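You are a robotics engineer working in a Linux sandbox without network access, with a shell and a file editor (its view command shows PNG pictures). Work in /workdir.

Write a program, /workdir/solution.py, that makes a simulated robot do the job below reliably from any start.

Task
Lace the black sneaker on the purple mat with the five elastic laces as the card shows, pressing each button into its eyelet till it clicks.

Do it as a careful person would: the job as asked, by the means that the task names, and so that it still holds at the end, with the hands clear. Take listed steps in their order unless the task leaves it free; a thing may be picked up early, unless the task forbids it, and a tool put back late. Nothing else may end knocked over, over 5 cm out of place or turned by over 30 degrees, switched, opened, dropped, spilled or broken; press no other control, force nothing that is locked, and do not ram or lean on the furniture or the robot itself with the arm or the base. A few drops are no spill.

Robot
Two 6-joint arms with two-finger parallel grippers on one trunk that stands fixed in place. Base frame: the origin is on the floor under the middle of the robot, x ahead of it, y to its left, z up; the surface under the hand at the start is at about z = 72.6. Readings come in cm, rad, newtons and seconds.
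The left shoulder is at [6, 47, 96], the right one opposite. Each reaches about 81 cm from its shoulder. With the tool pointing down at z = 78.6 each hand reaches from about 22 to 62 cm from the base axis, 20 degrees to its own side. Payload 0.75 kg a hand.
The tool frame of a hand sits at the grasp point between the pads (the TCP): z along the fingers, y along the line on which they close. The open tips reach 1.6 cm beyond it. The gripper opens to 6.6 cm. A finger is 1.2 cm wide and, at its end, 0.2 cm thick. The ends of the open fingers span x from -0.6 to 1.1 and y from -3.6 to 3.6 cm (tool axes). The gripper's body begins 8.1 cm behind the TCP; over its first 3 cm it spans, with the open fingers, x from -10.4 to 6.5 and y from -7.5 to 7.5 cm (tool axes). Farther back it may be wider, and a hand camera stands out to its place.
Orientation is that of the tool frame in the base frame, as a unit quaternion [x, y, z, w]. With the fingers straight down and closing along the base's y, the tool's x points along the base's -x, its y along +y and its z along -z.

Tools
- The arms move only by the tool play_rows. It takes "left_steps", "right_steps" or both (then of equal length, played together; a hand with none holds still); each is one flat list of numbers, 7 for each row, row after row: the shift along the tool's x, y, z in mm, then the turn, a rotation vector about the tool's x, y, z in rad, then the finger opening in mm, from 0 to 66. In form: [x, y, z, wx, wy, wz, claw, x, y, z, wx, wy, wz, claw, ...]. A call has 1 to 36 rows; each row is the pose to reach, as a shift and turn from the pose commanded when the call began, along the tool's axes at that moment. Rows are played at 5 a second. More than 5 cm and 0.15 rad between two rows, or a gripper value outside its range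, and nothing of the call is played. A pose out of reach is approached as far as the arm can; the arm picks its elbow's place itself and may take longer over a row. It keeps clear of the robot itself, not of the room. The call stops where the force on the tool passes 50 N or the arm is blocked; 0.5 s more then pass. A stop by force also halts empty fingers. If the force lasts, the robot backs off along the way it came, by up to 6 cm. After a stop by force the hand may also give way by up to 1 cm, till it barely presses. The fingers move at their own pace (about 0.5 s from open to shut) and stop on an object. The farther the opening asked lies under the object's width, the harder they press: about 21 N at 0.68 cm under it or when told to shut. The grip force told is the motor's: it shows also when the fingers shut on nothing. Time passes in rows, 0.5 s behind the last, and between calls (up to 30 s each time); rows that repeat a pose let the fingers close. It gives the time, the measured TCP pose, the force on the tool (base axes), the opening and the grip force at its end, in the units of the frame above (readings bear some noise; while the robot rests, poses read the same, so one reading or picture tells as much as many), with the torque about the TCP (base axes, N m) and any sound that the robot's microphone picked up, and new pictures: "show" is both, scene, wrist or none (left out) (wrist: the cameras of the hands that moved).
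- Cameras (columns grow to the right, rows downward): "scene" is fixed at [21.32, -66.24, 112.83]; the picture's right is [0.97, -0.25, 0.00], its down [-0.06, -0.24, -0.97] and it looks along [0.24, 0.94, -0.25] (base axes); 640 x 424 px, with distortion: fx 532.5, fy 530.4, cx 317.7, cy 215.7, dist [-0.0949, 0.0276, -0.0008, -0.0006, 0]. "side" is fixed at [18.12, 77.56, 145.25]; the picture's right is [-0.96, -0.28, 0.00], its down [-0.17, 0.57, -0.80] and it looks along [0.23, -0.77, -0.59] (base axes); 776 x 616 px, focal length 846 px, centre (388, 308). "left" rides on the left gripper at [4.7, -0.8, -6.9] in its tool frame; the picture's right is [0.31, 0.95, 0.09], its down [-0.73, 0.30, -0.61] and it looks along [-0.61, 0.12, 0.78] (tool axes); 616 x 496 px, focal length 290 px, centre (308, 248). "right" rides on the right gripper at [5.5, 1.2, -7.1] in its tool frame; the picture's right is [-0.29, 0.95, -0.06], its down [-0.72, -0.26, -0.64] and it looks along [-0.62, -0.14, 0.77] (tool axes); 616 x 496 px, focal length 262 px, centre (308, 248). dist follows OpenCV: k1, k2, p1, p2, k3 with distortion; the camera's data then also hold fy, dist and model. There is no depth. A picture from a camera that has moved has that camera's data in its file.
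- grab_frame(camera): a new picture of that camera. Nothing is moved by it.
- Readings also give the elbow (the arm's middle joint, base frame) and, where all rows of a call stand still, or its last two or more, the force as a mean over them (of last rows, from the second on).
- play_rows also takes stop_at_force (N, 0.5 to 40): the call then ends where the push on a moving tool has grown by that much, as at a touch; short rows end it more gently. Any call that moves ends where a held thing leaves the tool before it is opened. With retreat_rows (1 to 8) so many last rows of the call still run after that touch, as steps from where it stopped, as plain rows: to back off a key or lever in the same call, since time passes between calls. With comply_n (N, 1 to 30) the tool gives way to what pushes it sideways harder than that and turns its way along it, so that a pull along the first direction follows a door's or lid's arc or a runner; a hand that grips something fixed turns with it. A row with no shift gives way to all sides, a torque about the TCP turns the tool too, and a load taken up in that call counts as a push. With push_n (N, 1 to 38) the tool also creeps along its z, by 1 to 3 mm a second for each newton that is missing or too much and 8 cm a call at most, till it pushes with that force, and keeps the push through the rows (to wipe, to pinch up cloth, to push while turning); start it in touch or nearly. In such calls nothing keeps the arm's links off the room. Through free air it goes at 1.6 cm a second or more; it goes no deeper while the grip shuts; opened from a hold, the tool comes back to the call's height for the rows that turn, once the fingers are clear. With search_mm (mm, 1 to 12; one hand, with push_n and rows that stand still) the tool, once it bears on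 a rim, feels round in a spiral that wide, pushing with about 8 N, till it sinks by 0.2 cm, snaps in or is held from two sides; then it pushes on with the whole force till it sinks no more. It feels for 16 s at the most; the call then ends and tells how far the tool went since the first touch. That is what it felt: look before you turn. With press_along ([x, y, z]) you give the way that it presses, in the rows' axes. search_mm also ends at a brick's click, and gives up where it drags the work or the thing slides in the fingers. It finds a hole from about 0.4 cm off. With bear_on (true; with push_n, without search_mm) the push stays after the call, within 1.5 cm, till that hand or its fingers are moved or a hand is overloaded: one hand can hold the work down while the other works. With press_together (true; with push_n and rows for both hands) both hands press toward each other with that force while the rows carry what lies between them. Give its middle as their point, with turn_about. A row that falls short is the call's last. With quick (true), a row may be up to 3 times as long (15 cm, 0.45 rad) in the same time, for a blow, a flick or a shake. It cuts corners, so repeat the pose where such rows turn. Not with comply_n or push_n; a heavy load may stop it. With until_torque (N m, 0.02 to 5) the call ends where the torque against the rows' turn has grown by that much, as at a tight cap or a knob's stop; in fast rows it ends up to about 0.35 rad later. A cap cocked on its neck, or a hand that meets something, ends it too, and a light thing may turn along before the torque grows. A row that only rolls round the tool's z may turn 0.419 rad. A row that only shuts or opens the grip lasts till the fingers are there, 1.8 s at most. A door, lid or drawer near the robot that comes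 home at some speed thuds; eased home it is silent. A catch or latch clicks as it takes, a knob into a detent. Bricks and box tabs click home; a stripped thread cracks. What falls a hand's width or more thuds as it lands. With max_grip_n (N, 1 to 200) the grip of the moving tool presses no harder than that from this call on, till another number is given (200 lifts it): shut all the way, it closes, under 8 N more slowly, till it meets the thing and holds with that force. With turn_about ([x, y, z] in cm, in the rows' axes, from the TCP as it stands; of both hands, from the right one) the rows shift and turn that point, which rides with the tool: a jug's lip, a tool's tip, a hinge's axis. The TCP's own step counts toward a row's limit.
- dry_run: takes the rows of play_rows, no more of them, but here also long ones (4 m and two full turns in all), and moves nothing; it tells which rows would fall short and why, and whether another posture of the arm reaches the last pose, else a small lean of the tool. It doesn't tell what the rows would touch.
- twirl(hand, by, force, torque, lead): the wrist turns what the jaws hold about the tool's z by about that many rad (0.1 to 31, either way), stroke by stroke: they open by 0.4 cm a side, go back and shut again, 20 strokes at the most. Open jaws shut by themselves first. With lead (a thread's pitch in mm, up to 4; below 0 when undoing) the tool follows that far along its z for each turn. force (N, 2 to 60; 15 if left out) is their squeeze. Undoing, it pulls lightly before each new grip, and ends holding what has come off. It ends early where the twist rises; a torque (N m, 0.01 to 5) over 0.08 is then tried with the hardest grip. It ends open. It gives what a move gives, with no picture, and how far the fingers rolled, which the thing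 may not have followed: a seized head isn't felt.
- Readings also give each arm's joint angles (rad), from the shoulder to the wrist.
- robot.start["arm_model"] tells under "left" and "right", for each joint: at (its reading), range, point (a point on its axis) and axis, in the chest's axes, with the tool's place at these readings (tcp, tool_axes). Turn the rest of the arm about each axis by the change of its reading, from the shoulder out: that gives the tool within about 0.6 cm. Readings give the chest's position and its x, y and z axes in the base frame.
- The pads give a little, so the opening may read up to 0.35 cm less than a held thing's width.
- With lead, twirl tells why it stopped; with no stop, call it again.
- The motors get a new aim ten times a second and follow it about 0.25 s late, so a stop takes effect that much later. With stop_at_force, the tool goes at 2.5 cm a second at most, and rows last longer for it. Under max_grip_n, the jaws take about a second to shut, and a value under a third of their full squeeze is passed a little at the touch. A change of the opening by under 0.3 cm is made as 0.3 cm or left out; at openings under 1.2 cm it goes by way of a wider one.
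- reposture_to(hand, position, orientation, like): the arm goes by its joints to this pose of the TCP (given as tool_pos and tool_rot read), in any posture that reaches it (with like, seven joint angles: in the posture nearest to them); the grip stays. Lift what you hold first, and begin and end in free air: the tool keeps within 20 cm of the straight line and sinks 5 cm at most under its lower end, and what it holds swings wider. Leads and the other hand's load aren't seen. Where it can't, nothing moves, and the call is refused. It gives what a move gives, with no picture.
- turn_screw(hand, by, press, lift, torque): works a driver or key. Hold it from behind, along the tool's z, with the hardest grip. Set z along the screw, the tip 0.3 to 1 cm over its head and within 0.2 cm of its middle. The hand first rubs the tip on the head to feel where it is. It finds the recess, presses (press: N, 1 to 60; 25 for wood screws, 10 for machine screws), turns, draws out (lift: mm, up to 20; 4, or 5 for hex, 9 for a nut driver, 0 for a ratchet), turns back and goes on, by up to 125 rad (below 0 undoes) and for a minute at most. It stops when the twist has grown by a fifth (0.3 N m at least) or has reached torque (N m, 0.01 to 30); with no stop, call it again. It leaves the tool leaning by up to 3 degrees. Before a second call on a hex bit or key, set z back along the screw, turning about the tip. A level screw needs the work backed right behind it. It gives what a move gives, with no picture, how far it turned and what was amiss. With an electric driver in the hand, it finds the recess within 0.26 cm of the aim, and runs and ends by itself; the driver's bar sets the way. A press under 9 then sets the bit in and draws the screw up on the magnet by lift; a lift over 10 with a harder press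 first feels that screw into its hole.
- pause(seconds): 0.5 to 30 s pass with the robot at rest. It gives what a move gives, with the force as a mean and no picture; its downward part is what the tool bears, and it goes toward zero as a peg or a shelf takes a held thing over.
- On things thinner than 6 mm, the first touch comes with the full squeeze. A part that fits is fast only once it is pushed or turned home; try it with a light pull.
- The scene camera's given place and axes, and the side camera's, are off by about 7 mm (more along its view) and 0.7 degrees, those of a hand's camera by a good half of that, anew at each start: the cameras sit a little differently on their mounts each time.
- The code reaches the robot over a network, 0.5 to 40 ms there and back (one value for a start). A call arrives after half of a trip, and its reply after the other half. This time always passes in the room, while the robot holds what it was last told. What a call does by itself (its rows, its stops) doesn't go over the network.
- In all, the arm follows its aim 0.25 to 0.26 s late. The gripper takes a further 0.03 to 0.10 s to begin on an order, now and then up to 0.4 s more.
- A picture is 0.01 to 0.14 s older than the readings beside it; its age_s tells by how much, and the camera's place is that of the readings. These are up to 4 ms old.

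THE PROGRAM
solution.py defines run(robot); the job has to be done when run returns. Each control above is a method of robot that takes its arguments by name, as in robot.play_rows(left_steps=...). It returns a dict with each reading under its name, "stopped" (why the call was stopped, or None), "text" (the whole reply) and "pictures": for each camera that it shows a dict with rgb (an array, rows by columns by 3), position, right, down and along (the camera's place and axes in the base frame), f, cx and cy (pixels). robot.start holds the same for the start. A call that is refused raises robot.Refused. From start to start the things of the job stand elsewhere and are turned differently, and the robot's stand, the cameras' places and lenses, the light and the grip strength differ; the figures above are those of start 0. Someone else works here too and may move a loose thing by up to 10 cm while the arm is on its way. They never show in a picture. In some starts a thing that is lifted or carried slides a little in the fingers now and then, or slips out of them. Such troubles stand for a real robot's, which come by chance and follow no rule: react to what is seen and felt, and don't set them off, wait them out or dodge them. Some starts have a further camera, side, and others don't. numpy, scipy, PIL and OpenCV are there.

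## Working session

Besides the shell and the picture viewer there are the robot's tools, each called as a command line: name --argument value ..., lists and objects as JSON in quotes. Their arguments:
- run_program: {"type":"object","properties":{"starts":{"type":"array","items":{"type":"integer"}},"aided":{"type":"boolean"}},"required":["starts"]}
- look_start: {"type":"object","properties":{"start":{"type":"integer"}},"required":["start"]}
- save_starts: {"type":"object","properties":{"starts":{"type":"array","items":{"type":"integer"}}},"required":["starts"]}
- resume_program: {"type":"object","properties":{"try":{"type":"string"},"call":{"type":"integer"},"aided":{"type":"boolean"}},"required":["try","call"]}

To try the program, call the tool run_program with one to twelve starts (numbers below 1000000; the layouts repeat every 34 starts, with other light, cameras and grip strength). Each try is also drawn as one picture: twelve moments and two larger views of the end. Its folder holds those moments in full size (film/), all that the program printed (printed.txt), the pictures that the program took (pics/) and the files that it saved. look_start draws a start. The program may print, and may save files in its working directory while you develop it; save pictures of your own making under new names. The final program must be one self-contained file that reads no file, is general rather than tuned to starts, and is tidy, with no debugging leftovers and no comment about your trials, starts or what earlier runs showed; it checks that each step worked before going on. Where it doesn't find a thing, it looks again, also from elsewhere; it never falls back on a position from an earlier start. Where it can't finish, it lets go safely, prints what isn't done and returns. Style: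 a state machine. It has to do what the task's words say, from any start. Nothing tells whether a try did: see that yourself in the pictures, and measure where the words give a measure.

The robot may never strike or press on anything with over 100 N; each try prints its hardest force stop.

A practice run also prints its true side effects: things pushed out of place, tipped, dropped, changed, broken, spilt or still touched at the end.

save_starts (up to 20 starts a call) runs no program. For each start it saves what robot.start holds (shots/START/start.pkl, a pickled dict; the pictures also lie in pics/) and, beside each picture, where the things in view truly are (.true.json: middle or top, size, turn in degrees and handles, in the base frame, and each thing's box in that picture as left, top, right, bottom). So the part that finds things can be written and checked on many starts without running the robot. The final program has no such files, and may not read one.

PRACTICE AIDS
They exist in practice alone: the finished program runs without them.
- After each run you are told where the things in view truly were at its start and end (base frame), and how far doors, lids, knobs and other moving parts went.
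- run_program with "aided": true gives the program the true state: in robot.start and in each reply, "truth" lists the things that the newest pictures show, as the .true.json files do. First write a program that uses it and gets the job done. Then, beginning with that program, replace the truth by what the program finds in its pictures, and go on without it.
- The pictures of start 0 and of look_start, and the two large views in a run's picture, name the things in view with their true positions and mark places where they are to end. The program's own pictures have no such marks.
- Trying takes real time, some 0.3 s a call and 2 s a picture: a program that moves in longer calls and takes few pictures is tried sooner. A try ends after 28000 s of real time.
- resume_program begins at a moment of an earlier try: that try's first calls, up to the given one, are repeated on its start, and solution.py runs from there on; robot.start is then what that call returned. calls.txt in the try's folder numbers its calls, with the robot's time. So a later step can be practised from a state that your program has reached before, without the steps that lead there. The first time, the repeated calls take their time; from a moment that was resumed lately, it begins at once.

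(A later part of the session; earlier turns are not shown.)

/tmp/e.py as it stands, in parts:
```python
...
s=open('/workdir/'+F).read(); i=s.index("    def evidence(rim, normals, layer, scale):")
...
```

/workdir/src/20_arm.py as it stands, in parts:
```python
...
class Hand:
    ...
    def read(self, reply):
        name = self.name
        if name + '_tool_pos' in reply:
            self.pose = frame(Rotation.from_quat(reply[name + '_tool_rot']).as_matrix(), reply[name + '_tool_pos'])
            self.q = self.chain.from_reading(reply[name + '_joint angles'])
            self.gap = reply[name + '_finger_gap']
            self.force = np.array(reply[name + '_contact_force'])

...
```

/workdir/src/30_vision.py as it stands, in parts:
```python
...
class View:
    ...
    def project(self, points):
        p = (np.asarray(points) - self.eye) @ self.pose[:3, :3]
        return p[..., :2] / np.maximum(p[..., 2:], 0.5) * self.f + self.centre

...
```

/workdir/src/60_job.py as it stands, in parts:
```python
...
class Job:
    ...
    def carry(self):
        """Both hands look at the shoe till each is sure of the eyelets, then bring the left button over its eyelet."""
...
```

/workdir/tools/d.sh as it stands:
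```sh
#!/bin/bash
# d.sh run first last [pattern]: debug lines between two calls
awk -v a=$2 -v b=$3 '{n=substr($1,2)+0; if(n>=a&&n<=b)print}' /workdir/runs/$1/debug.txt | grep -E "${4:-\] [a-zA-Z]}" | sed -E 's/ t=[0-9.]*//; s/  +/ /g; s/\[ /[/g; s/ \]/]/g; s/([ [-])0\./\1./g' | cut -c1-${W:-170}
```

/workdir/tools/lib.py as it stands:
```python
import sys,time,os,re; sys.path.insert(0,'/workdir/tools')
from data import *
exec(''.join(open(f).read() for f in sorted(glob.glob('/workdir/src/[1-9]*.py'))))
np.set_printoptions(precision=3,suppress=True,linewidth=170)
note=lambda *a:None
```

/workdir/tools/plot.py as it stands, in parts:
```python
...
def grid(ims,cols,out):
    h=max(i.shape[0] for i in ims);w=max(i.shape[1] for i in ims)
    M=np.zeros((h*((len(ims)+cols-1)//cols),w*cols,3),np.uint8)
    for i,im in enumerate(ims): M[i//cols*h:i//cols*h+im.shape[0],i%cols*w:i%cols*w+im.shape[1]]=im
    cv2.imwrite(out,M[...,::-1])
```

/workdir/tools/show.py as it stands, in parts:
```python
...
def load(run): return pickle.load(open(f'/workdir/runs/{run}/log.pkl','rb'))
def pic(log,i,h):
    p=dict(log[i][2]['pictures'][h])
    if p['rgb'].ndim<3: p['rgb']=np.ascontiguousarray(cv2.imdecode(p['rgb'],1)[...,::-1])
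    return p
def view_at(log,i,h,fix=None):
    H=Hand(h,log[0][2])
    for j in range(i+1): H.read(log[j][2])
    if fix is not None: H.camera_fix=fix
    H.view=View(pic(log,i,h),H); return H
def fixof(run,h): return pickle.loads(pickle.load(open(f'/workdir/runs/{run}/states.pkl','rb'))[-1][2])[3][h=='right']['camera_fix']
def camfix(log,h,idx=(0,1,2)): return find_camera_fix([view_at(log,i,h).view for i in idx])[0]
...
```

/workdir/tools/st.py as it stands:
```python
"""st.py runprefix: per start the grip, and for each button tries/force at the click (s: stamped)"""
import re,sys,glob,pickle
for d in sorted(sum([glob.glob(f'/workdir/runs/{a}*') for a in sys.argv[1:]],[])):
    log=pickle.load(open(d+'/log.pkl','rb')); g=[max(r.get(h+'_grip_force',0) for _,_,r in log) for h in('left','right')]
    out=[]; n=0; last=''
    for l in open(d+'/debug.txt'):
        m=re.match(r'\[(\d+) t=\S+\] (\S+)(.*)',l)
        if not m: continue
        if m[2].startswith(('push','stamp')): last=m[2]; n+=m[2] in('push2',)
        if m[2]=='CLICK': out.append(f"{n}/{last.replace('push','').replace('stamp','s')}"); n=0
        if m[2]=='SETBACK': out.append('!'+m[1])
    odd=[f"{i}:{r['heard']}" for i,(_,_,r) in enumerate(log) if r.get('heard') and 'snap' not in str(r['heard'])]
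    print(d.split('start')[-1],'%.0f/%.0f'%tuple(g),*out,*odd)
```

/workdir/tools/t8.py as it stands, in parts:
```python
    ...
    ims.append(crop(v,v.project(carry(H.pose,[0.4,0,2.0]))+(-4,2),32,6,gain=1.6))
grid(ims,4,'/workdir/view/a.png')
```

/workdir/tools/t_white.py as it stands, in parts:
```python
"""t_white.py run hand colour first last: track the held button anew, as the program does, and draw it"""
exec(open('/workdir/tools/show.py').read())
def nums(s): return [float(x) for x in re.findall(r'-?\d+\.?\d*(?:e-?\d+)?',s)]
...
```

run_program --starts '[214,219,220,240,241,242,243,244,245,246,247,248]'

```text
start 214: the program ran to its end; ended at 561 s after 258 calls; force stops 0; side effects: none; picture: runs/038_start214/film.png
truly, at the start (base frame, cm): white elastic lace middle [38.6, 10.4, 74.8]; white lace button middle [38.7, 12.5, 74.5], turned -93.0 degrees; white lace button middle [38.5, 8.3, 74.5], turned -93.0 degrees; orange elastic lace middle [31.6, 10.7, 74.7]; orange lace button middle [31.7, 13.3, 74.5], turned -93.0 degrees; orange lace button middle [31.5, 8.2, 74.5], turned -93.0 degrees; orange elastic lace middle [42.1, 10.2, 74.7]; orange lace button middle [42.2, 12.8, 74.5], turned -93.0 degrees; orange lace button middle [42.0, 7.7, 74.5], turned -93.0 degrees; blue elastic lace middle [45.6, 10.1, 74.7]; blue lace button middle [45.7, 12.8, 74.5], turned -93.0 degrees; blue lace button middle [45.5, 7.4, 74.5], turned -93.0 degrees; blue elastic lace middle [35.1, 10.6, 74.7]; blue lace button middle [35.3, 13.3, 74.5], turned -93.0 degrees; blue lace button middle [35.0, 7.9, 74.5], turned -93.0 degrees; lasted sneaker middle [41.1, -6.0, 78.0], turned 179.0 degrees
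truly, at the end (base frame, cm): white elastic lace middle [36.0, -6.2, 80.3]; white lace button middle [36.1, -4.2, 80.1], turned -87.0 degrees; white lace button middle [36.1, -8.3, 80.2], turned 33.0 degrees; orange elastic lace middle [38.9, -6.2, 81.1]; orange lace button middle [39.8, -3.8, 81.3], turned -86.0 degrees; orange lace button middle [38.0, -8.5, 80.7], turned 39.0 degrees; orange elastic lace middle [38.8, -6.3, 81.3]; orange lace button middle [37.9, -4.0, 80.7], turned -92.0 degrees; orange lace button middle [39.8, -8.6, 81.2], turned 3.0 degrees; blue elastic lace middle [42.6, -6.4, 82.3]; blue lace button middle [41.7, -3.8, 81.8], turned -70.0 degrees; blue lace button middle [43.6, -8.8, 82.1], turned 67.0 degrees; blue elastic lace middle [42.6, -6.2, 82.1]; blue lace button middle [43.7, -3.7, 82.3], turned -54.0 degrees; blue lace button middle [41.6, -8.7, 81.7], turned 70.0 degrees; yellow duster middle [35.0, -30.3, 72.8], its own corners [[47.3, -43.7, 72.8], [48.6, -18.0, 72.8], [22.7, -16.8, 72.8], [21.6, -42.4, 72.8]], 99% lying open
All ten buttons have clicked and are seen in their eyelets.

start 219: the program ran to its end; ended at 564 s after 258 calls; force stops 0; side effects: none; picture: runs/038_start219/film.png
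truly, at the start (base frame, cm): white elastic lace middle [42.4, 8.6, 74.7]; white lace button middle [42.9, 10.6, 74.5], turned -105.0 degrees; white lace button middle [41.9, 6.5, 74.5], turned -105.0 degrees; orange elastic lace middle [35.6, 10.3, 74.7]; orange lace button middle [36.3, 12.8, 74.5], turned -105.0 degrees; orange lace button middle [35.0, 7.9, 74.5], turned -105.0 degrees; orange elastic lace middle [45.8, 7.7, 74.7]; orange lace button middle [46.4, 10.1, 74.5], turned -105.0 degrees; orange lace button middle [45.1, 5.2, 74.5], turned -105.0 degrees; blue elastic lace middle [49.2, 6.8, 74.7]; blue lace button middle [49.9, 9.4, 74.5], turned -105.0 degrees; blue lace button middle [48.5, 4.2, 74.5], turned -105.0 degrees; blue elastic lace middle [39.0, 9.5, 74.7]; blue lace button middle [39.7, 12.1, 74.5], turned -105.0 degrees; blue lace button middle [38.3, 6.8, 74.5], turned -105.0 degrees; lasted sneaker middle [43.2, -8.2, 77.9], turned 170.0 degrees
truly, at the end (base frame, cm): white elastic lace middle [37.9, -7.6, 80.1]; white lace button middle [38.3, -5.6, 80.1], turned -104.0 degrees; white lace button middle [37.6, -9.6, 80.1], turned 12.0 degrees; orange elastic lace middle [40.7, -7.9, 81.0]; orange lace button middle [42.1, -5.8, 81.2], turned -110.0 degrees; orange lace button middle [39.5, -10.1, 80.6], turned 21.0 degrees; orange elastic lace middle [40.6, -8.1, 81.2]; orange lace button middle [40.1, -5.6, 80.6], turned -86.0 degrees; orange lace button middle [41.2, -10.5, 81.2], turned 11.0 degrees; blue elastic lace middle [44.3, -8.8, 82.2]; blue lace button middle [43.9, -6.1, 81.7], turned -76.0 degrees; blue lace button middle [45.0, -11.4, 82.1], turned 80.0 degrees; blue elastic lace middle [44.5, -8.6, 82.0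]; blue lace button middle [45.9, -6.3, 82.1], turned -86.0 degrees; blue lace button middle [43.0, -11.0, 81.7], turned 67.0 degrees; yellow duster middle [35.3, -30.8, 72.7], its own corners [[45.5, -45.9, 72.7], [50.5, -20.7, 72.7], [25.1, -15.6, 72.7], [20.2, -40.8, 72.7]], 99% lying open
All ten buttons have clicked and are seen in their eyelets.

start 220: the program ran to its end; ended at 643 s after 322 calls; force stops 0; side effects: none; picture: runs/038_start220/film.png
truly, at the start (base frame, cm): white elastic lace middle [38.3, 6.4, 74.9]; white lace button middle [38.2, 8.5, 74.7], turned -88.0 degrees; white lace button middle [38.3, 4.3, 74.7], turned -88.0 degrees; orange elastic lace middle [31.3, 6.2, 74.9]; orange lace button middle [31.2, 8.7, 74.7], turned -88.0 degrees; orange lace button middle [31.4, 3.6, 74.7], turned -88.0 degrees; orange elastic lace middle [41.8, 6.6, 74.9]; orange lace button middle [41.7, 9.1, 74.7], turned -88.0 degrees; orange lace button middle [41.9, 4.0, 74.7], turned -88.0 degrees; blue elastic lace middle [45.3, 6.7, 74.8]; blue lace button middle [45.2, 9.4, 74.7], turned -88.0 degrees; blue lace button middle [45.4, 4.0, 74.7], turned -88.0 degrees; blue elastic lace middle [34.8, 6.3, 74.8]; blue lace button middle [34.7, 9.0, 74.7], turned -88.0 degrees; blue lace button middle [34.9, 3.6, 74.7], turned -88.0 degrees; lasted sneaker middle [44.0, -9.2, 78.1], turned -178.0 degrees
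truly, at the end (base frame, cm): white elastic lace middle [38.7, -9.8, 80.4]; white lace button middle [38.7, -7.7, 80.2], turned -92.0 degrees; white lace button middle [38.8, -11.8, 80.3], turned -20.0 degrees; orange elastic lace middle [41.6, -9.5, 81.3]; orange lace button middle [42.4, -7.2, 81.5], turned -70.0 degrees; orange lace button middle [40.8, -11.9, 80.8], turned -15.0 degrees; orange elastic lace middle [41.5, -9.7, 81.4]; orange lace button middle [40.5, -7.4, 80.9], turned -90.0 degrees; orange lace button middle [42.6, -12.0, 81.4], turned -39.0 degrees; blue elastic lace middle [45.3, -9.6, 82.4]; blue lace button middle [44.3, -7.1, 82.0], turned -58.0 degrees; blue lace button middle [46.4, -12.1, 82.3], turned 2.0 degrees; blue elastic lace middle [45.4, -9.4, 82.2]; blue lace button middle [46.3, -6.9, 82.4], turned -52.0 degrees; blue lace button middle [44.5, -12.0, 81.8], turned 15.0 degrees; yellow duster middle [40.6, -32.6, 72.9], its own corners [[54.1, -44.9, 72.9], [53.1, -19.2, 72.9], [27.2, -20.3, 72.9], [28.4, -45.9, 72.9]], 99% lying open
press: the button has shifted in the fingers
All ten buttons have clicked and are seen in their eyelets.

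start 240: the program ran to its end; ended at 598 s after 303 calls; force stops 0; side effects: none; picture: runs/038_start240/film.png
truly, at the start (base frame, cm): white elastic lace middle [46.5, 1.8, 74.5]; white lace button middle [46.8, 3.8, 74.3], turned -99.0 degrees; white lace button middle [46.1, -0.3, 74.3], turned -99.0 degrees; orange elastic lace middle [39.5, 2.9, 74.5]; orange lace button middle [39.9, 5.4, 74.3], turned -99.0 degrees; orange lace button middle [39.2, 0.3, 74.3], turned -99.0 degrees; orange elastic lace middle [49.9, 1.2, 74.5]; orange lace button middle [50.3, 3.7, 74.3], turned -99.0 degrees; orange lace button middle [49.5, -1.3, 74.3], turned -99.0 degrees; blue elastic lace middle [53.4, 0.7, 74.4]; blue lace button middle [53.8, 3.4, 74.3], turned -99.0 degrees; blue lace button middle [53.0, -2.0, 74.3], turned -99.0 degrees; blue elastic lace middle [43.0, 2.3, 74.4]; blue lace button middle [43.4, 5.0, 74.3], turned -99.0 degrees; blue lace button middle [42.6, -0.4, 74.3], turned -99.0 degrees; lasted sneaker middle [41.8, -15.8, 77.7], turned 177.0 degrees
truly, at the end (base frame, cm): white elastic lace middle [36.3, -15.9, 80.0]; white lace button middle [36.4, -13.9, 80.0], turned -112.0 degrees; white lace button middle [36.3, -18.0, 79.8], turned -59.0 degrees; orange elastic lace middle [39.2, -16.0, 80.9]; orange lace button middle [40.2, -13.7, 81.1], turned -113.0 degrees; orange lace button middle [38.2, -18.3, 80.4], turned -83.0 degrees; orange elastic lace middle [39.1, -16.1, 81.0]; orange lace button middle [38.3, -13.7, 80.5], turned -112.0 degrees; orange lace button middle [40.0, -18.5, 81.0], turned -90.0 degrees; blue elastic lace middle [42.8, -16.3, 82.0]; blue lace button middle [42.1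, -13.7, 81.5], turned -74.0 degrees; blue lace button middle [43.8, -18.8, 81.9], turned -27.0 degrees; blue elastic lace middle [42.9, -16.1, 81.8]; blue lace button middle [44.1, -13.7, 82.0], turned -91.0 degrees; blue lace button middle [41.8, -18.6, 81.4], turned -48.0 degrees; lasted sneaker middle [41.9, -16.2, 77.7], turned 178.0 degrees
press: the button has shifted in the fingers
All ten buttons have clicked and are seen in their eyelets.

start 241: the program ran to its end; ended at 615 s after 296 calls; force stops 0; side effects: none; picture: runs/038_start241/film.png
truly, at the start (base frame, cm): white elastic lace middle [51.1, 1.4, 75.2]; white lace button middle [51.2, 3.5, 75.0], turned -92.0 degrees; white lace button middle [51.0, -0.7, 75.0], turned -92.0 degrees; orange elastic lace middle [44.1, 1.7, 75.2]; orange lace button middle [44.2, 4.2, 75.0], turned -92.0 degrees; orange lace button middle [44.0, -0.9, 75.0], turned -92.0 degrees; orange elastic lace middle [54.6, 1.3, 75.2]; orange lace button middle [54.7, 3.8, 75.0], turned -92.0 degrees; orange lace button middle [54.5, -1.3, 75.0], turned -92.0 degrees; blue elastic lace middle [58.1, 1.1, 75.1]; blue lace button middle [58.2, 3.8, 75.0], turned -92.0 degrees; blue lace button middle [58.0, -1.6, 75.0], turned -92.0 degrees; blue elastic lace middle [47.6, 1.6, 75.1]; blue lace button middle [47.7, 4.3, 75.0], turned -92.0 degrees; blue lace button middle [47.5, -1.2, 75.0], turned -92.0 degrees; lasted sneaker middle [40.4, -13.3, 78.4], turned 176.0 degrees
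truly, at the end (base frame, cm): white elastic lace middle [35.1, -13.2, 80.7]; white lace button middle [35.2, -11.2, 80.6], turned -85.0 degrees; white lace button middle [35.0, -15.2, 80.6], turned 128.0 degrees; orange elastic lace middle [38.0, -13.3, 81.5]; orange lace button middle [39.0, -11.1, 81.7], turned -86.0 degrees; orange lace button middle [36.9, -15.6, 81.2], turned -6.0 degrees; orange elastic lace middle [37.8, -13.5, 81.7]; orange lace button middle [37.1, -11.1, 81.1], turned -74.0 degrees; orange lace button middle [38.7, -15.8, 81.6], turned -36.0 degrees; blue elastic lace middle [41.6, -13.7, 82.7]; blue lace button middle [40.9, -11.1, 82.2], turned -70.0 degrees; blue lace button middle [42.5, -16.3, 82.6], turned -23.0 degrees; blue elastic lace middle [41.7, -13.6, 82.5]; blue lace button middle [42.9, -11.1, 82.6], turned -51.0 degrees; blue lace button middle [40.5, -16.1, 82.2], turned 35.0 degrees; lasted sneaker middle [40.7, -13.6, 78.4], turned 176.0 degrees
press: the button has shifted in the fingers
All ten buttons have clicked and are seen in their eyelets.

start 242: the program ran to its end; ended at 596 s after 282 calls; force stops 0; side effects: none; picture: runs/038_start242/film.png
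truly, at the start (base frame, cm): white elastic lace middle [43.5, 18.2, 75.4]; white lace button middle [43.3, 20.3, 75.2], turned -84.0 degrees; white lace button middle [43.7, 16.1, 75.2], turned -84.0 degrees; orange elastic lace middle [36.5, 17.5, 75.4]; orange lace button middle [36.3, 20.0, 75.2], turned -84.0 degrees; orange lace button middle [36.8, 15.0, 75.2], turned -84.0 degrees; orange elastic lace middle [47.0, 18.5, 75.4]; orange lace button middle [46.7, 21.1, 75.2], turned -84.0 degrees; orange lace button middle [47.2, 16.0, 75.2], turned -84.0 degrees; blue elastic lace middle [50.5, 18.9, 75.4]; blue lace button middle [50.2, 21.6, 75.2], turned -84.0 degrees; blue lace button middle [50.7, 16.2, 75.2], turned -84.0 degrees; blue elastic lace middle [40.0, 17.9, 75.4]; blue lace button middle [39.7, 20.6, 75.2], turned -84.0 degrees; blue lace button middle [40.3, 15.1, 75.2], turned -84.0 degrees; lasted sneaker middle [42.4, 1.8, 78.7], turned -171.0 degrees
truly, at the end (base frame, cm): white elastic lace middle [37.1, 0.8, 80.9]; white lace button middle [36.9, 2.8, 80.8], turned -78.0 degrees; white lace button middle [37.5, -1.2, 80.8], turned 74.0 degrees; orange elastic lace middle [40.0, 1.3, 81.9]; orange lace button middle [40.5, 3.8, 82.1], turned -76.0 degrees; orange lace button middle [39.4, -1.1, 81.4], turned 91.0 degrees; orange elastic lace middle [39.9, 1.1, 82.0]; orange lace button middle [38.7, 3.3, 81.4], turned -77.0 degrees; orange lace button middle [41.2, -1.0, 81.9], turned 64.0 degrees; blue elastic lace middle [43.7, 1.7, 83.0]; blue lace button middle [42.4, 4.1, 82.5], turned -51.0 degrees; blue lace button middle [45.1, -0.6, 82.9], turned 71.0 degrees; blue elastic lace middle [43.7, 1.9, 82.8]; blue lace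 button middle [44.3, 4.5, 83.0], turned -45.0 degrees; blue lace button middle [43.1, -0.8, 82.4], turned 126.0 degrees; yellow duster middle [38.1, -24.0, 73.4], its own corners [[52.5, -35.3, 73.5], [49.6, -9.7, 73.5], [23.8, -12.7, 73.5], [26.9, -38.1, 73.5]], 99% lying open
All ten buttons have clicked and are seen in their eyelets.

start 243: the program ran to its end; ended at 535 s after 239 calls; force stops 0; side effects: none; picture: runs/038_start243/film.png
truly, at the start (base frame, cm): white elastic lace middle [33.2, 16.0, 74.3]; white lace button middle [32.9, 18.1, 74.1], turned -83.0 degrees; white lace button middle [33.4, 14.0, 74.1], turned -83.0 degrees; orange elastic lace middle [26.2, 15.2, 74.3]; orange lace button middle [25.9, 17.7, 74.1], turned -83.0 degrees; orange lace button middle [26.5, 12.7, 74.1], turned -83.0 degrees; orange elastic lace middle [36.7, 16.5, 74.3]; orange lace button middle [36.4, 19.0, 74.1], turned -83.0 degrees; orange lace button middle [37.0, 13.9, 74.1], turned -83.0 degrees; blue elastic lace middle [40.1, 16.9, 74.2]; blue lace button middle [39.8, 19.6, 74.1], turned -83.0 degrees; blue lace button middle [40.5, 14.2, 74.1], turned -83.0 degrees; blue elastic lace middle [29.7, 15.6, 74.2]; blue lace button middle [29.4, 18.3, 74.1], turned -83.0 degrees; blue lace button middle [30.0, 12.9, 74.1], turned -83.0 degrees; lasted sneaker middle [44.4, -0.4, 77.5], turned -175.0 degrees
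truly, at the end (base frame, cm): white elastic lace middle [39.1, -1.3, 79.9]; white lace button middle [38.9, 0.8, 79.8], turned -80.0 degrees; white lace button middle [39.3, -3.3, 79.7], turned 34.0 degrees; orange elastic lace middle [41.9, -0.9, 80.7]; orange lace button middle [42.6, 1.5, 80.9], turned 43.0 degrees; orange lace button middle [41.3, -3.3, 80.3], turned 51.0 degrees; orange elastic lace middle [41.8, -1.1, 80.8]; orange lace button middle [40.7, 1.2, 80.3], turned -90.0 degrees; orange lace button middle [43.0, -3.3, 80.8], turned -12.0 degrees; blue elastic lace middle [45.6, -0.7, 81.8]; blue lace button middle [44.5, 1.8, 81.3], turned -62.0 degrees; blue lace button middle [46.9, -3.1, 81.6], turned 24.0 degrees; blue elastic lace middle [45.6, -0.6, 81.6]; blue lace button middle [46.4, 2.1, 81.7], turned 59.0 degrees; blue lace button middle [44.9, -3.2, 81.3], turned 117.0 degrees; lace block middle [33.5, 16.1, 73.0], turned -83.0 degrees
All ten buttons have clicked and are seen in their eyelets.

start 244: the program ran to its end; ended at 553 s after 268 calls; force stops 0; side effects: none; picture: runs/038_start244/film.png
truly, at the start (base frame, cm): white elastic lace middle [42.7, 4.6, 74.3]; white lace button middle [42.6, 6.7, 74.0], turned -88.0 degrees; white lace button middle [42.8, 2.5, 74.0], turned -88.0 degrees; orange elastic lace middle [35.7, 4.4, 74.2]; orange lace button middle [35.6, 6.9, 74.0], turned -88.0 degrees; orange lace button middle [35.8, 1.8, 74.0], turned -88.0 degrees; orange elastic lace middle [46.2, 4.7, 74.2]; orange lace button middle [46.1, 7.3, 74.0], turned -88.0 degrees; orange lace button middle [46.3, 2.2, 74.0], turned -88.0 degrees; blue elastic lace middle [49.7, 4.9, 74.2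]; blue lace button middle [49.6, 7.6, 74.0], turned -88.0 degrees; blue lace button middle [49.8, 2.2, 74.0], turned -88.0 degrees; blue elastic lace middle [39.2, 4.5, 74.2]; blue lace button middle [39.1, 7.2, 74.0], turned -88.0 degrees; blue lace button middle [39.3, 1.8, 74.0], turned -88.0 degrees; lasted sneaker middle [43.1, -11.4, 77.5], turned -180.0 degrees
truly, at the end (base frame, cm): white elastic lace middle [37.8, -11.9, 79.7]; white lace button middle [37.8, -9.8, 79.7], turned -107.0 degrees; white lace button middle [37.9, -13.9, 79.6], turned -42.0 degrees; orange elastic lace middle [40.7, -11.7, 80.6]; orange lace button middle [41.6, -9.4, 80.8], turned -83.0 degrees; orange lace button middle [39.8, -14.1, 80.3], turned 2.0 degrees; orange elastic lace middle [40.6, -11.9, 80.8]; orange lace button middle [39.7, -9.6, 80.2], turned -89.0 degrees; orange lace button middle [41.6, -14.2, 80.8], turned -3.0 degrees; blue elastic lace middle [44.3, -11.9, 81.8]; blue lace button middle [43.4, -9.3, 81.3], turned -60.0 degrees; blue lace button middle [45.4, -14.4, 81.7], turned 44.0 degrees; blue elastic lace middle [44.4, -11.7, 81.6]; blue lace button middle [45.4, -9.1, 81.8], turned -38.0 degrees; blue lace button middle [43.5, -14.3, 81.2], turned 56.0 degrees; lasted sneaker middle [43.4, -11.8, 77.5], turned -179.0 degrees
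All ten buttons have clicked and are seen in their eyelets.

start 245: the program ran to its end; ended at 574 s after 275 calls; force stops 0; side effects: none; picture: runs/038_start245/film.png
truly, at the start (base frame, cm): white elastic lace middle [42.0, 13.0, 74.8]; white lace button middle [41.8, 15.1, 74.6], turned -85.0 degrees; white lace button middle [42.2, 10.9, 74.6], turned -85.0 degrees; orange elastic lace middle [35.0, 12.4, 74.8]; orange lace button middle [34.8, 14.9, 74.6], turned -85.0 degrees; orange lace button middle [35.2, 9.9, 74.6], turned -85.0 degrees; orange elastic lace middle [45.5, 13.3, 74.8]; orange lace button middle [45.3, 15.8, 74.6], turned -85.0 degrees; orange lace button middle [45.7, 10.7, 74.6], turned -85.0 degrees; blue elastic lace middle [49.0, 13.5, 74.8]; blue lace button middle [48.7, 16.3, 74.6], turned -85.0 degrees; blue lace button middle [49.2, 10.8, 74.6], turned -85.0 degrees; blue elastic lace middle [38.5, 12.7, 74.8]; blue lace button middle [38.3, 15.4, 74.6], turned -85.0 degrees; blue lace button middle [38.7, 10.0, 74.6], turned -85.0 degrees; lasted sneaker middle [42.8, -5.7, 78.1], turned 175.0 degrees
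truly, at the end (base frame, cm): white elastic lace middle [37.6, -6.0, 80.3]; white lace button middle [37.7, -4.0, 80.2], turned -82.0 degrees; white lace button middle [37.6, -8.0, 80.2], turned -45.0 degrees; orange elastic lace middle [40.5, -6.0, 81.2]; orange lace button middle [41.5, -3.8, 81.4], turned -89.0 degrees; orange lace button middle [39.5, -8.3, 80.8], turned -3.0 degrees; orange elastic lace middle [40.4, -6.2, 81.3]; orange lace button middle [39.6, -3.8, 80.7], turned -79.0 degrees; orange lace button middle [41.2, -8.6, 81.3], turned 7.0 degrees; blue elastic lace middle [44.1, -6.4, 82.3]; blue lace button middle [43.4, -3.8, 81.8], turned -55.0 degrees; blue lace button middle [45.1, -9.0, 82.2], turned 10.0 degrees; blue elastic lace middle [44.2, -6.3, 82.2]; blue lace button middle [45.4, -3.8, 82.3], turned -67.0 degrees; blue lace button middle [43.1, -8.8, 81.8], turned 52.0 degrees; yellow duster middle [34.9, -28.8, 72.8], its own corners [[47.3, -42.2, 72.8], [48.4, -16.5, 72.8], [22.5, -15.5, 72.8], [21.6, -41.1, 72.8]], 99% lying open
All ten buttons have clicked and are seen in their eyelets.

start 246: the program ran to its end; ended at 622 s after 296 calls; force stops 0; side effects: none; picture: runs/038_start246/film.png
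truly, at the start (base frame, cm): white elastic lace middle [35.2, 12.4, 74.9]; white lace button middle [35.0, 14.5, 74.7], turned -85.0 degrees; white lace button middle [35.4, 10.3, 74.7], turned -85.0 degrees; orange elastic lace middle [28.2, 11.8, 74.9]; orange lace button middle [28.0, 14.3, 74.7], turned -85.0 degrees; orange lace button middle [28.4, 9.3, 74.7], turned -85.0 degrees; orange elastic lace middle [38.7, 12.7, 74.9]; orange lace button middle [38.4, 15.3, 74.7], turned -85.0 degrees; orange lace button middle [38.9, 10.2, 74.7], turned -85.0 degrees; blue elastic lace middle [42.1, 13.0, 74.9]; blue lace button middle [41.9, 15.7, 74.7], turned -85.0 degrees; blue lace button middle [42.4, 10.3, 74.7], turned -85.0 degrees; blue elastic lace middle [31.7, 12.1, 74.9]; blue lace button middle [31.4, 14.8, 74.7], turned -85.0 degrees; blue lace button middle [31.9, 9.4, 74.7], turned -85.0 degrees; lace block middle [35.2, 12.4, 73.7], turned -85.0 degrees
truly, at the end (base frame, cm): white elastic lace middle [36.3, -4.6, 80.4]; white lace button middle [36.5, -2.5, 80.3], turned -91.0 degrees; white lace button middle [36.2, -6.6, 80.3], turned 53.0 degrees; orange elastic lace middle [39.2, -4.7, 81.2]; orange lace button middle [40.3, -2.5, 81.4], turned 9.0 degrees; orange lace button middle [38.2, -6.9, 80.9], turned 19.0 degrees; orange elastic lace middle [39.1, -4.9, 81.4]; orange lace button middle [38.4, -2.4, 80.8], turned -90.0 degrees; orange lace button middle [39.9, -7.2, 81.4], turned 35.0 degrees; blue elastic lace middle [42.9, -5.2, 82.4]; blue lace button middle [42.2, -2.5, 82.0], turned -61.0 degrees; blue lace button middle [43.7, -7.7, 82.3], turned 26.0 degrees; blue elastic lace middle [42.9, -5.0, 82.3]; blue lace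 button middle [44.2, -2.6, 82.4], turned -159.0 degrees; blue lace button middle [41.8, -7.5, 82.0], turned 112.0 degrees; yellow duster middle [33.9, -29.1, 72.9], its own corners [[46.5, -42.4, 73.0], [47.3, -16.6, 72.9], [21.4, -15.8, 72.9], [20.7, -41.5, 72.9]], 99% lying open
All ten buttons have clicked and are seen in their eyelets.

start 247: the program ran to its end; ended at 600 s after 287 calls; force stops 0; side effects: none; picture: runs/038_start247/film.png
truly, at the start (base frame, cm): white elastic lace middle [41.6, 13.3, 74.2]; white lace button middle [41.2, 15.4, 74.0], turned -79.0 degrees; white lace button middle [42.0, 11.3, 74.0], turned -79.0 degrees; orange elastic lace middle [34.7, 12.1, 74.2]; orange lace button middle [34.2, 14.6, 74.0], turned -79.0 degrees; orange lace button middle [35.2, 9.5, 74.0], turned -79.0 degrees; orange elastic lace middle [45.0, 14.0, 74.2]; orange lace button middle [44.6, 16.5, 74.0], turned -79.0 degrees; orange lace button middle [45.5, 11.5, 74.0], turned -79.0 degrees; blue elastic lace middle [48.5, 14.6, 74.2]; blue lace button middle [48.0, 17.3, 74.0], turned -79.0 degrees; blue lace button middle [49.0, 11.9, 74.0], turned -79.0 degrees; blue elastic lace middle [38.1, 12.7, 74.2]; blue lace button middle [37.7, 15.4, 74.0], turned -79.0 degrees; blue lace button middle [38.6, 10.0, 74.0], turned -79.0 degrees; lace block middle [41.6, 13.3, 72.9], turned -79.0 degrees
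truly, at the end (base frame, cm): white elastic lace middle [38.2, -4.5, 79.7]; white lace button middle [38.3, -2.4, 79.6], turned -79.0 degrees; white lace button middle [38.3, -6.5, 79.6], turned 41.0 degrees; orange elastic lace middle [41.1, -4.3, 80.5]; orange lace button middle [42.0, -2.0, 80.7], turned -77.0 degrees; orange lace button middle [40.3, -6.7, 80.2], turned 61.0 degrees; orange elastic lace middle [41.0, -4.5, 80.7]; orange lace button middle [40.1, -2.2, 80.1], turned -78.0 degrees; orange lace button middle [42.1, -6.8, 80.6], turned 36.0 degrees; blue elastic lace middle [44.8, -4.5, 81.7]; blue lace button middle [43.9, -1.9, 81.3], turned -58.0 degrees; blue lace button middle [45.9, -6.9, 81.6], turned 60.0 degrees; blue elastic lace middle [44.9, -4.3, 81.6]; blue lace button middle [45.9, -1.7, 81.7], turned -48.0 degrees; blue lace button middle [43.9, -6.9, 81.2], turned 65.0 degrees; yellow duster middle [38.2, -27.9, 72.2], its own corners [[51.7, -40.2, 72.2], [50.7, -14.5, 72.2], [24.8, -15.6, 72.2], [26.0, -41.2, 72.2]], 99% lying open
All ten buttons have clicked and are seen in their eyelets.

start 248: the program ran to its end; ended at 595 s after 283 calls; force stops 0; side effects: none; picture: runs/038_start248/film.png
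truly, at the start (base frame, cm): white elastic lace middle [38.6, 10.4, 74.8]; white lace button middle [38.7, 12.5, 74.5], turned -93.0 degrees; white lace button middle [38.5, 8.3, 74.5], turned -93.0 degrees; orange elastic lace middle [31.6, 10.7, 74.7]; orange lace button middle [31.7, 13.3, 74.5], turned -93.0 degrees; orange lace button middle [31.5, 8.2, 74.5], turned -93.0 degrees; orange elastic lace middle [42.1, 10.2, 74.7]; orange lace button middle [42.2, 12.8, 74.5], turned -93.0 degrees; orange lace button middle [42.0, 7.7, 74.5], turned -93.0 degrees; blue elastic lace middle [45.6, 10.1, 74.7]; blue lace button middle [45.7, 12.8, 74.5], turned -93.0 degrees; blue lace button middle [45.5, 7.4, 74.5], turned -93.0 degrees; blue elastic lace middle [35.1, 10.6, 74.7]; blue lace button middle [35.3, 13.3, 74.5], turned -93.0 degrees; blue lace button middle [35.0, 7.9, 74.5], turned -93.0 degrees; lasted sneaker middle [41.1, -6.0, 78.0], turned 179.0 degrees
truly, at the end (base frame, cm): white elastic lace middle [37.4, -6.4, 80.3]; white lace button middle [37.5, -4.4, 80.2], turned -88.0 degrees; white lace button middle [37.4, -8.5, 80.2], turned 42.0 degrees; orange elastic lace middle [40.3, -6.4, 81.1]; orange lace button middle [41.3, -4.1, 81.3], turned -93.0 degrees; orange lace button middle [39.4, -8.7, 80.7], turned 29.0 degrees; orange elastic lace middle [40.2, -6.6, 81.3]; orange lace button middle [39.3, -4.2, 80.7], turned -78.0 degrees; orange lace button middle [41.1, -8.9, 81.3], turned 3.0 degrees; blue elastic lace middle [44.0, -6.6, 82.3]; blue lace button middle [43.1, -4.0, 81.8], turned -56.0 degrees; blue lace button middle [45.0, -9.1, 82.1], turned 54.0 degrees; blue elastic lace middle [44.1, -6.5, 82.1]; blue lace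 button middle [45.1, -3.9, 82.2], turned -56.0 degrees; blue lace button middle [43.0, -9.0, 81.8], turned 86.0 degrees; yellow duster middle [35.0, -30.3, 72.8], its own corners [[47.3, -43.7, 72.8], [48.6, -18.0, 72.8], [22.7, -16.8, 72.8], [21.6, -42.4, 72.8]], 99% lying open
All ten buttons have clicked and are seen in their eyelets.
```

```bash
cd /workdir && python3 tools/st.py 038; ls shots | tr '\n' ' '; ls view tools
```

```text
214 34/34 1/18 1/14 1/18 1/14 1/18 1/14 1/18 1/18 1/14 1/14
219 26/26 1/14 1/22 1/10 1/14 1/14 1/14 1/14 1/14 1/18 1/14
220 22/22 2/14 1/18 1/18 1/22 1/18 !169 2/18 1/18 1/14 4/22 1/22
240 25/25 1/14 1/14 1/14 2/18 1/10 !178 3/14 1/10 1/14 2/10 1/14
241 23/23 1/14 2/14 1/14 1/14 1/14 1/14 1/10 !212 2/10 1/14 1/10
242 31/31 1/18 1/26 1/22 2/22 1/18 1/18 1/22 1/18 2/22 1/18
243 34/34 1/18 1/14 1/14 1/18 1/10 1/10 1/10 1/10 1/10 1/10
244 32/32 1/14 1/10 1/14 3/10 1/18 1/10 1/14 1/10 1/10 1/10
245 34/34 1/18 1/18 1/14 1/14 1/14 1/22 1/18 1/26 1/18 2/30
246 34/34 1/22 3/14 1/14 2/18 1/14 1/18 1/14 1/14 1/14 1/10
247 30/30 1/26 1/34 1/22 2/26 1/22 1/26 1/26 1/26 1/26 1/22
248 34/34 1/26 1/18 1/22 1/26 1/26 3/22 1/18 1/22 1/22 1/22
0 1 10 11 12 13 14 15 16 17 18 19 2 20 21 22 23 24 25 26 27 28 29 3 30 31 32 33 4 5 6 7 8 9 tools:
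ba.py
base.py
d.sh
data.py
dbg.py
det0.py
drift.py
e1.py
e2.py
e3.py
e4.py
e5.py
e6.py
e7.py
e8.py
e9.py
ed.py
final.sh
fing.py
hs.py
kin.py
lag.py
lib.py
mk.sh
mock.py
mont.py
overview.py
plot.py
pr.py
reach.py
resume.py
rings.py
show.py
st.py
t1.py
t2.py
t3.py
t4.py
t5.py
t6.py
t7.py
t8.py
t_astray.py
t_cal.py
t_click.py
t_col.py
t_deep.py
t_drag.py
t_far.py
t_feat.py
t_feat2.py
t_find.py
t_hang.py
t_held.py
t_hold2.py
t_jut.py
t_land.py
t_lean.py
t_path.py
t_pick.py
t_plan.py
t_pull.py
t_rise.py
t_room.py
t_shoe.py
t_swing.py
t_top.py
t_turn.py
t_white.py
t_white2.py
t_white3.py
tr.py
tt.py
v.py
x0.py
x1.py
x2.py
x3.py
x4.py

view:
a.png
b.png
c.png
camx.pkl
m.png
ov_left_0.png
ov_left_1.png
ov_left_2.png
ov_right_0.png
ov_right_1.png
ov_right_2.png
ov_scene_0.png
ov_scene_1.png
ov_scene_2.png
```

View /workdir/runs/038_start247/film.png

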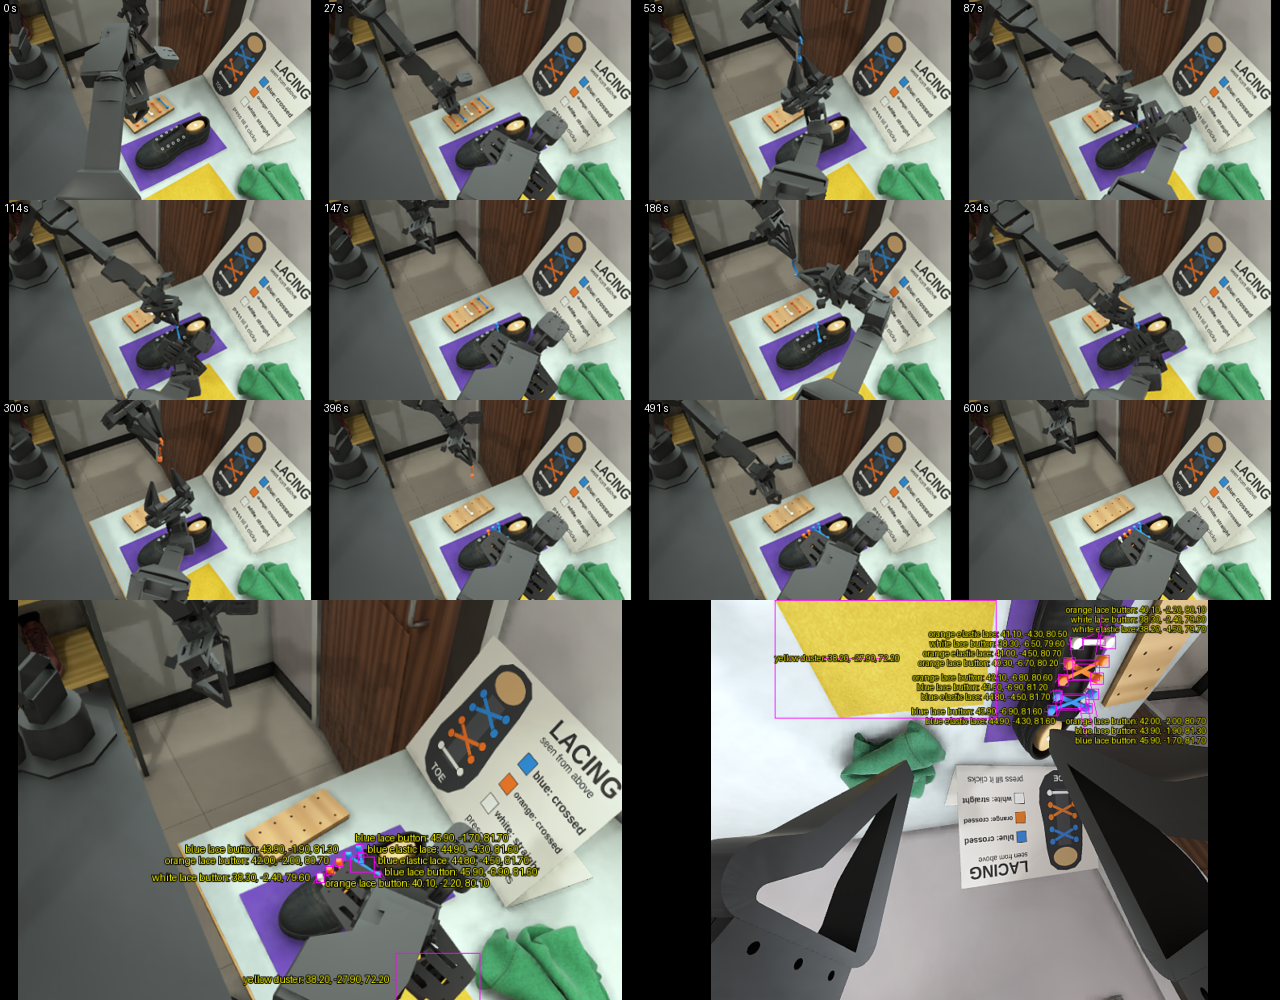

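```bash
cd /workdir && cat > tools/t_card.py <<'E'
exec(open('/workdir/tools/show.py').read())
import glob,os
done={}; 
for r in sorted(glob.glob('/workdir/runs/03[1-8]_*'),reverse=True):
    run=os.path.basename(r); n=int(run.split('start')[1])
    if n%34 in done or not os.path.exists(r+'/states.pkl'): continue
    S=pickle.load(open(r+'/states.pkl','rb')); I=[s for s in S if s[1]=='inspect']
    if not I: continue
    log=load(run); i=I[0][0]+1
    while 'right' not in log[i][2]['pictures']: i+=1
    h=pickle.loads(I[0][2])[3][1]; v=view_at(log,i,'right',h['camera_fix']).view
    im=np.ascontiguousarray(v.rgb[::-1,::-1]); c=np.array([616,496])-v.project(carry(h['shoe'],[10,0,2]))
    x=int(np.clip(c[0]-90,0,436)); im=np.ascontiguousarray(cv2.resize(im[0:440,x:x+180],None,fx=0.75,fy=0.75,interpolation=cv2.INTER_AREA)); cv2.putText(im,str(n),(4,14),0,0.5,(255,255,0)); done[n%34]=im
print(sorted(set(range(34))-set(done)))
grid([done[k] for k in sorted(done)],12,'/workdir/view/a.png')
E
python3 tools/t_card.py
```

```text
[]
```

View /workdir/view/a.png

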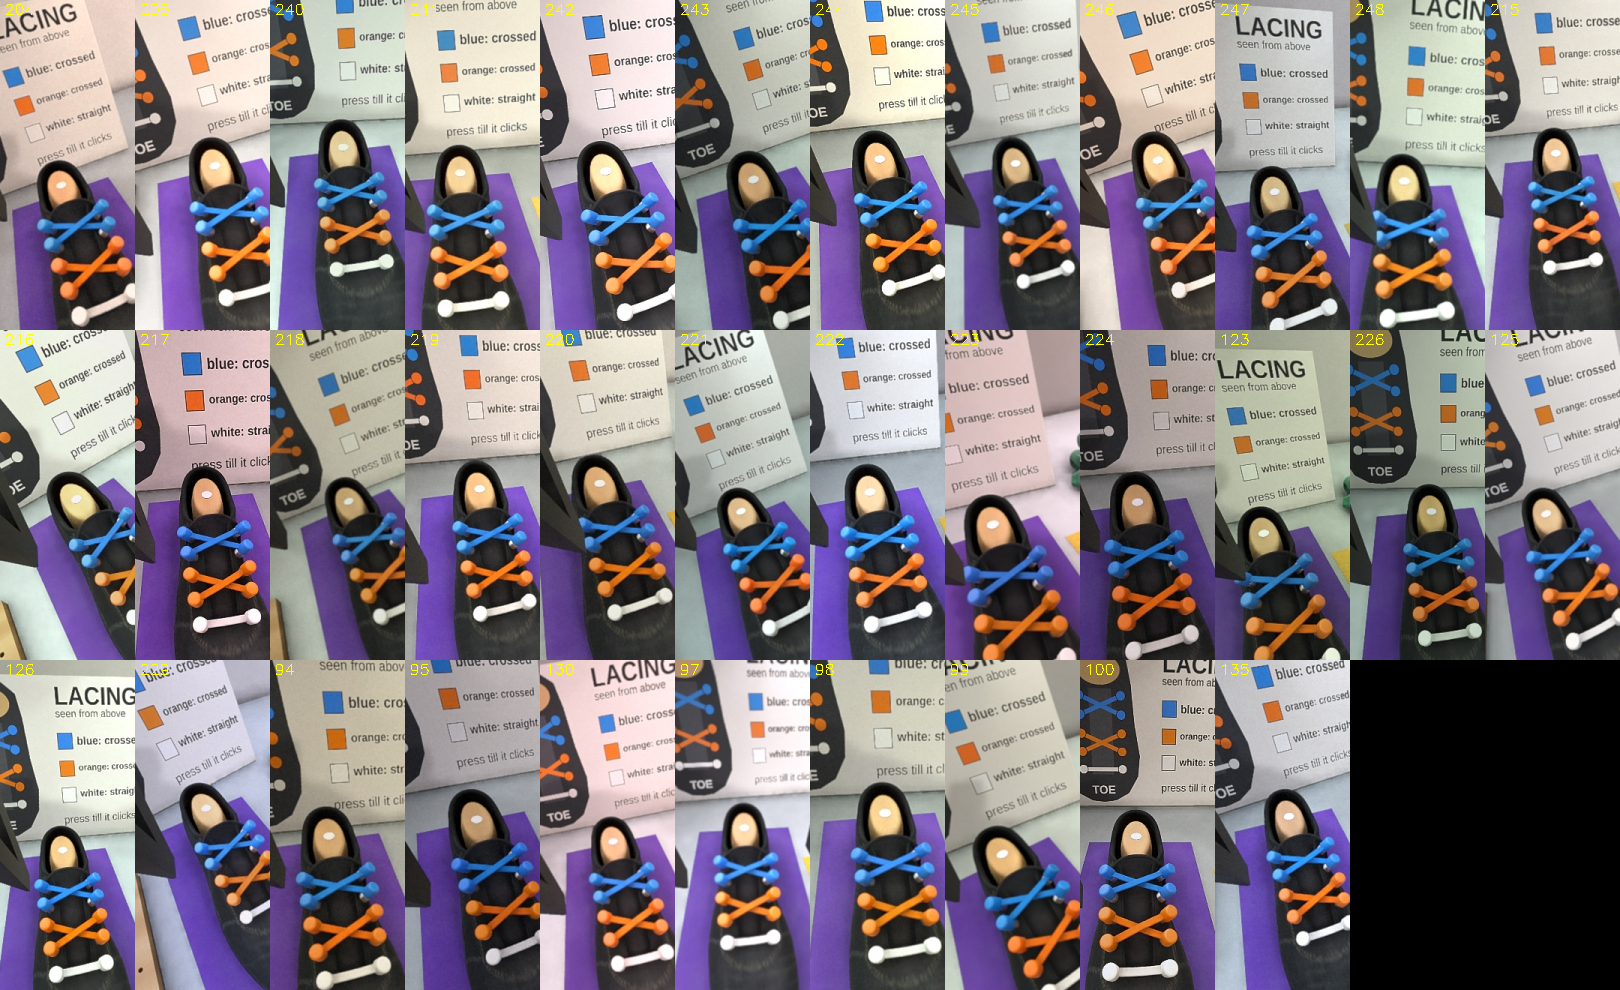

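```bash
cd /workdir && tools/d.sh 038_start220 150 182 'grasped|held|STATE|SETB|CLICK'; echo; tools/d.sh 038_start240 155 186 'grasped|held|STATE|SETB|CLICK'; echo; tools/d.sh 038_start241 185 222 'grasped|held r|STATE|SETB|CLICK'; cat tools/t_white.py
```

```text
[150] held right .97 [.4 . 1.37] 12.666 [.67 . 2.56] .782
[151] held right .97 [.39 . 1.35] 12.666 [.65 . 2.54] .701
[151] STATE press
[152] held right .97 [.37 .04 1.33] 12.666 [.64 .04 2.52] .666
[153] held right .97 [.37 .04 1.33] 12.666 [.64 .04 2.52] .592
[161] held right .97 [.37 .04 1.33] 12.666 [.64 .04 2.52] .587
[162] held right .97 [.37 .04 1.33] 24.125 [.87 .04 2.45] .598
[163] held right .97 [.35 . 1.31] 24.125 [.85 . 2.43] .603
[169] SETBACK the button has shifted in the fingers
[169] STATE recover
[173] STATE turn_in
[174] held right .97 [.35 .04 1.31] 24.125 [.85 .04 2.43] .616
[175] held right .97 [.35 .04 1.31] 24.125 [.85 .04 2.43] .58
[175] STATE press
[176] held right .97 [.37 .04 1.33] 24.125 [.87 .04 2.45] .586
[177] held right .97 [.35 .04 1.31] 24.125 [.85 .04 2.43] .549

[155] held right .96 [.44 . 1.53] 13.141 [.71 . 2.72] .771
[161] held right .96 [.44 -.03 1.53] 13.141 [.71 -.03 2.72] .771
[162] held right .96 [.44 . 1.53] 18.87 [.83 . 2.68] .778
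[163] held right .96 [.45 -.03 1.55] 18.87 [.85 -.03 2.7] .773
[174] held right .96 [.45 -.03 1.55] 18.87 [.85 -.03 2.7] .713
[175] held right .96 [.44 . 1.53] 27.465 [1. . 2.61] .719
[176] held right .96 [.44 . 1.53] 27.465 [1. . 2.61] .712
[178] SETBACK the button has shifted in the fingers
[178] STATE recover
[182] STATE turn_in
[183] held right .96 [.42 . 1.51] 27.465 [.98 . 2.59] .747
[184] held right .96 [.44 -.03 1.53] 27.465 [1. -.03 2.61] .735
[184] STATE press
[185] held right .96 [.42 -.03 1.51] 27.465 [.98 -.03 2.59] .699
[186] held right .96 [.45 . 1.55] 27.465 [1.02 . 2.63] .724

[185] held right .97 [.45 -.03 1.16] 21.243 [.9 -.03 2.3] .713
[186] held right .97 [.42 . 1.12] 21.243 [.86 . 2.26] .712
[187] held right .97 [.45 . 1.16] 21.243 [.9 . 2.3] .665
[187] STATE press
[194] CLICK 1 0
[194] STATE let_go
[198] STATE turn_in
[199] held right .98 [.45 . 1.16] 21.243 [.9 . 2.3] .68
[200] held right .98 [.45 . 1.16] 18.378 [.84 . 2.32] .641
[200] STATE press
[201] held right .98 [.47 . 1.18] 18.378 [.86 . 2.34] .632
[202] held right .98 [.45 -.03 1.16] 18.378 [.84 -.03 2.32] .58
[208] held right .98 [.44 . 1.14] 18.378 [.82 . 2.3] .589
[209] held right .98 [.41 . 1.1] 29.837 [1.01 . 2.16] .623
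[210] held right .98 [.41 . 1.1] 29.837 [1.01 . 2.16] .603
[212] SETBACK the button has shifted in the fingers
[212] STATE recover
[216] STATE turn_in
[217] held right .98 [.44 .04 1.14] 29.837 [1.05 .04 2.2] .59
[218] held right .98 [.41 .04 1.11] 29.837 [1.01 .04 2.16] .545
[218] STATE press
[219] held right .98 [.39 .04 1.09] 29.837 [1. .04 2.15] .534
[220] held right .98 [.42 . 1.12] 29.837 [1.03 . 2.18] .531
"""t_white.py run hand colour first last: track the held button anew, as the program does, and draw it"""
exec(open('/workdir/tools/show.py').read())
def nums(s): return [float(x) for x in re.findall(r'-?\d+\.?\d*(?:e-?\d+)?',s)]
def events(run):
    """grasps: (hand, colour, call, pose, [(call, kind, swivel)])"""
    G=[]; cur={}; clicks=0; last=None; state=None; pushed=False
    for l in open(f'/workdir/runs/{run}/debug.txt').read().split('\n'):
        m=re.match(r'\[(\d+) t=[\d.]+\] +(.*)',l)
        if not m: continue
        n,t=int(m[1]),m[2]; w=t.split()
        if w[0]=='STATE': state=w[1]; pushed=False
        if w[0]=='CLICK': clicks+=1
        if w[0]=='shoe' and w[1] in('left','right'): last=w[1]
        if w[0]=='grasped':
            v=nums(t); cur[w[1]]=(w[1],LACING[min(4,clicks//2)][0],n,frame(about_y(np.radians(v[5])),v[1:4]),[]); G.append(cur[w[1]])
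        if w[0]=='held': cur[w[1]][4].append((n,'held',0 if state=='press' and not pushed else 0.4))
        if w[0].startswith('push'): pushed=True; cur[last][4].append((n,w[0],0))
    return G
def replay(run,g,log=None,fit=None):
    log=log or load(run); h,colour,n0,held,ev=g; fix=fixof(run,h); S=[]; out=[]; fit=fit or fit_held; tmp=None
    for i,(n,kind,sw) in enumerate(ev):
        v=view_at(log,n,h,fix).view
        if kind=='held':
            S=S[-2:]+[v]; f,s=fit(S,colour,held,sw*(len(S)>1))
            if s>0.25: held=f
            if n==n0: S=[]
            out.append((n,kind,held,s,v))
        else:
            if kind=='push2': tmp=held; juts=[jut(held)]
            f,s=fit([v],colour,tmp,0); tmp=f if s>0.3 else tmp; juts.append(jut(tmp)); S=[]
            out.append((n,kind,tmp,s,v))
            if (i+1==len(ev) or ev[i+1][1] in('held','push2')) and np.median(juts[:4])-juts[-1]>0.06: held=tmp
    return out
def draw(out,cols=6,r=60,k=2,name='a'):
    ims=[]
    for n,kind,held,s,v in out:
        u=v.in_hand(); ims.append(crop(u,u.project([0.4,0,1.6]),r,k,[(carry(held,HEAD),(0,255,0)),(carry(held,STUD),(255,0,255))],f'{n} {jut(held):.2f} {np.degrees(lean_of(held)):.0f} s{s:.2f}',1.3))
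    grid(ims,cols,f'/workdir/view/{name}.png')
if __name__=='__main__':
    O=[]
    for a in sys.argv[1:]:
        run,n0,calls=a.split(':'); g=[g for g in events(run) if g[2]==int(n0)][0]
        O+=[o for o in replay(run,g) if o[0] in map(int,calls.split(','))]
    draw(O,5)
```

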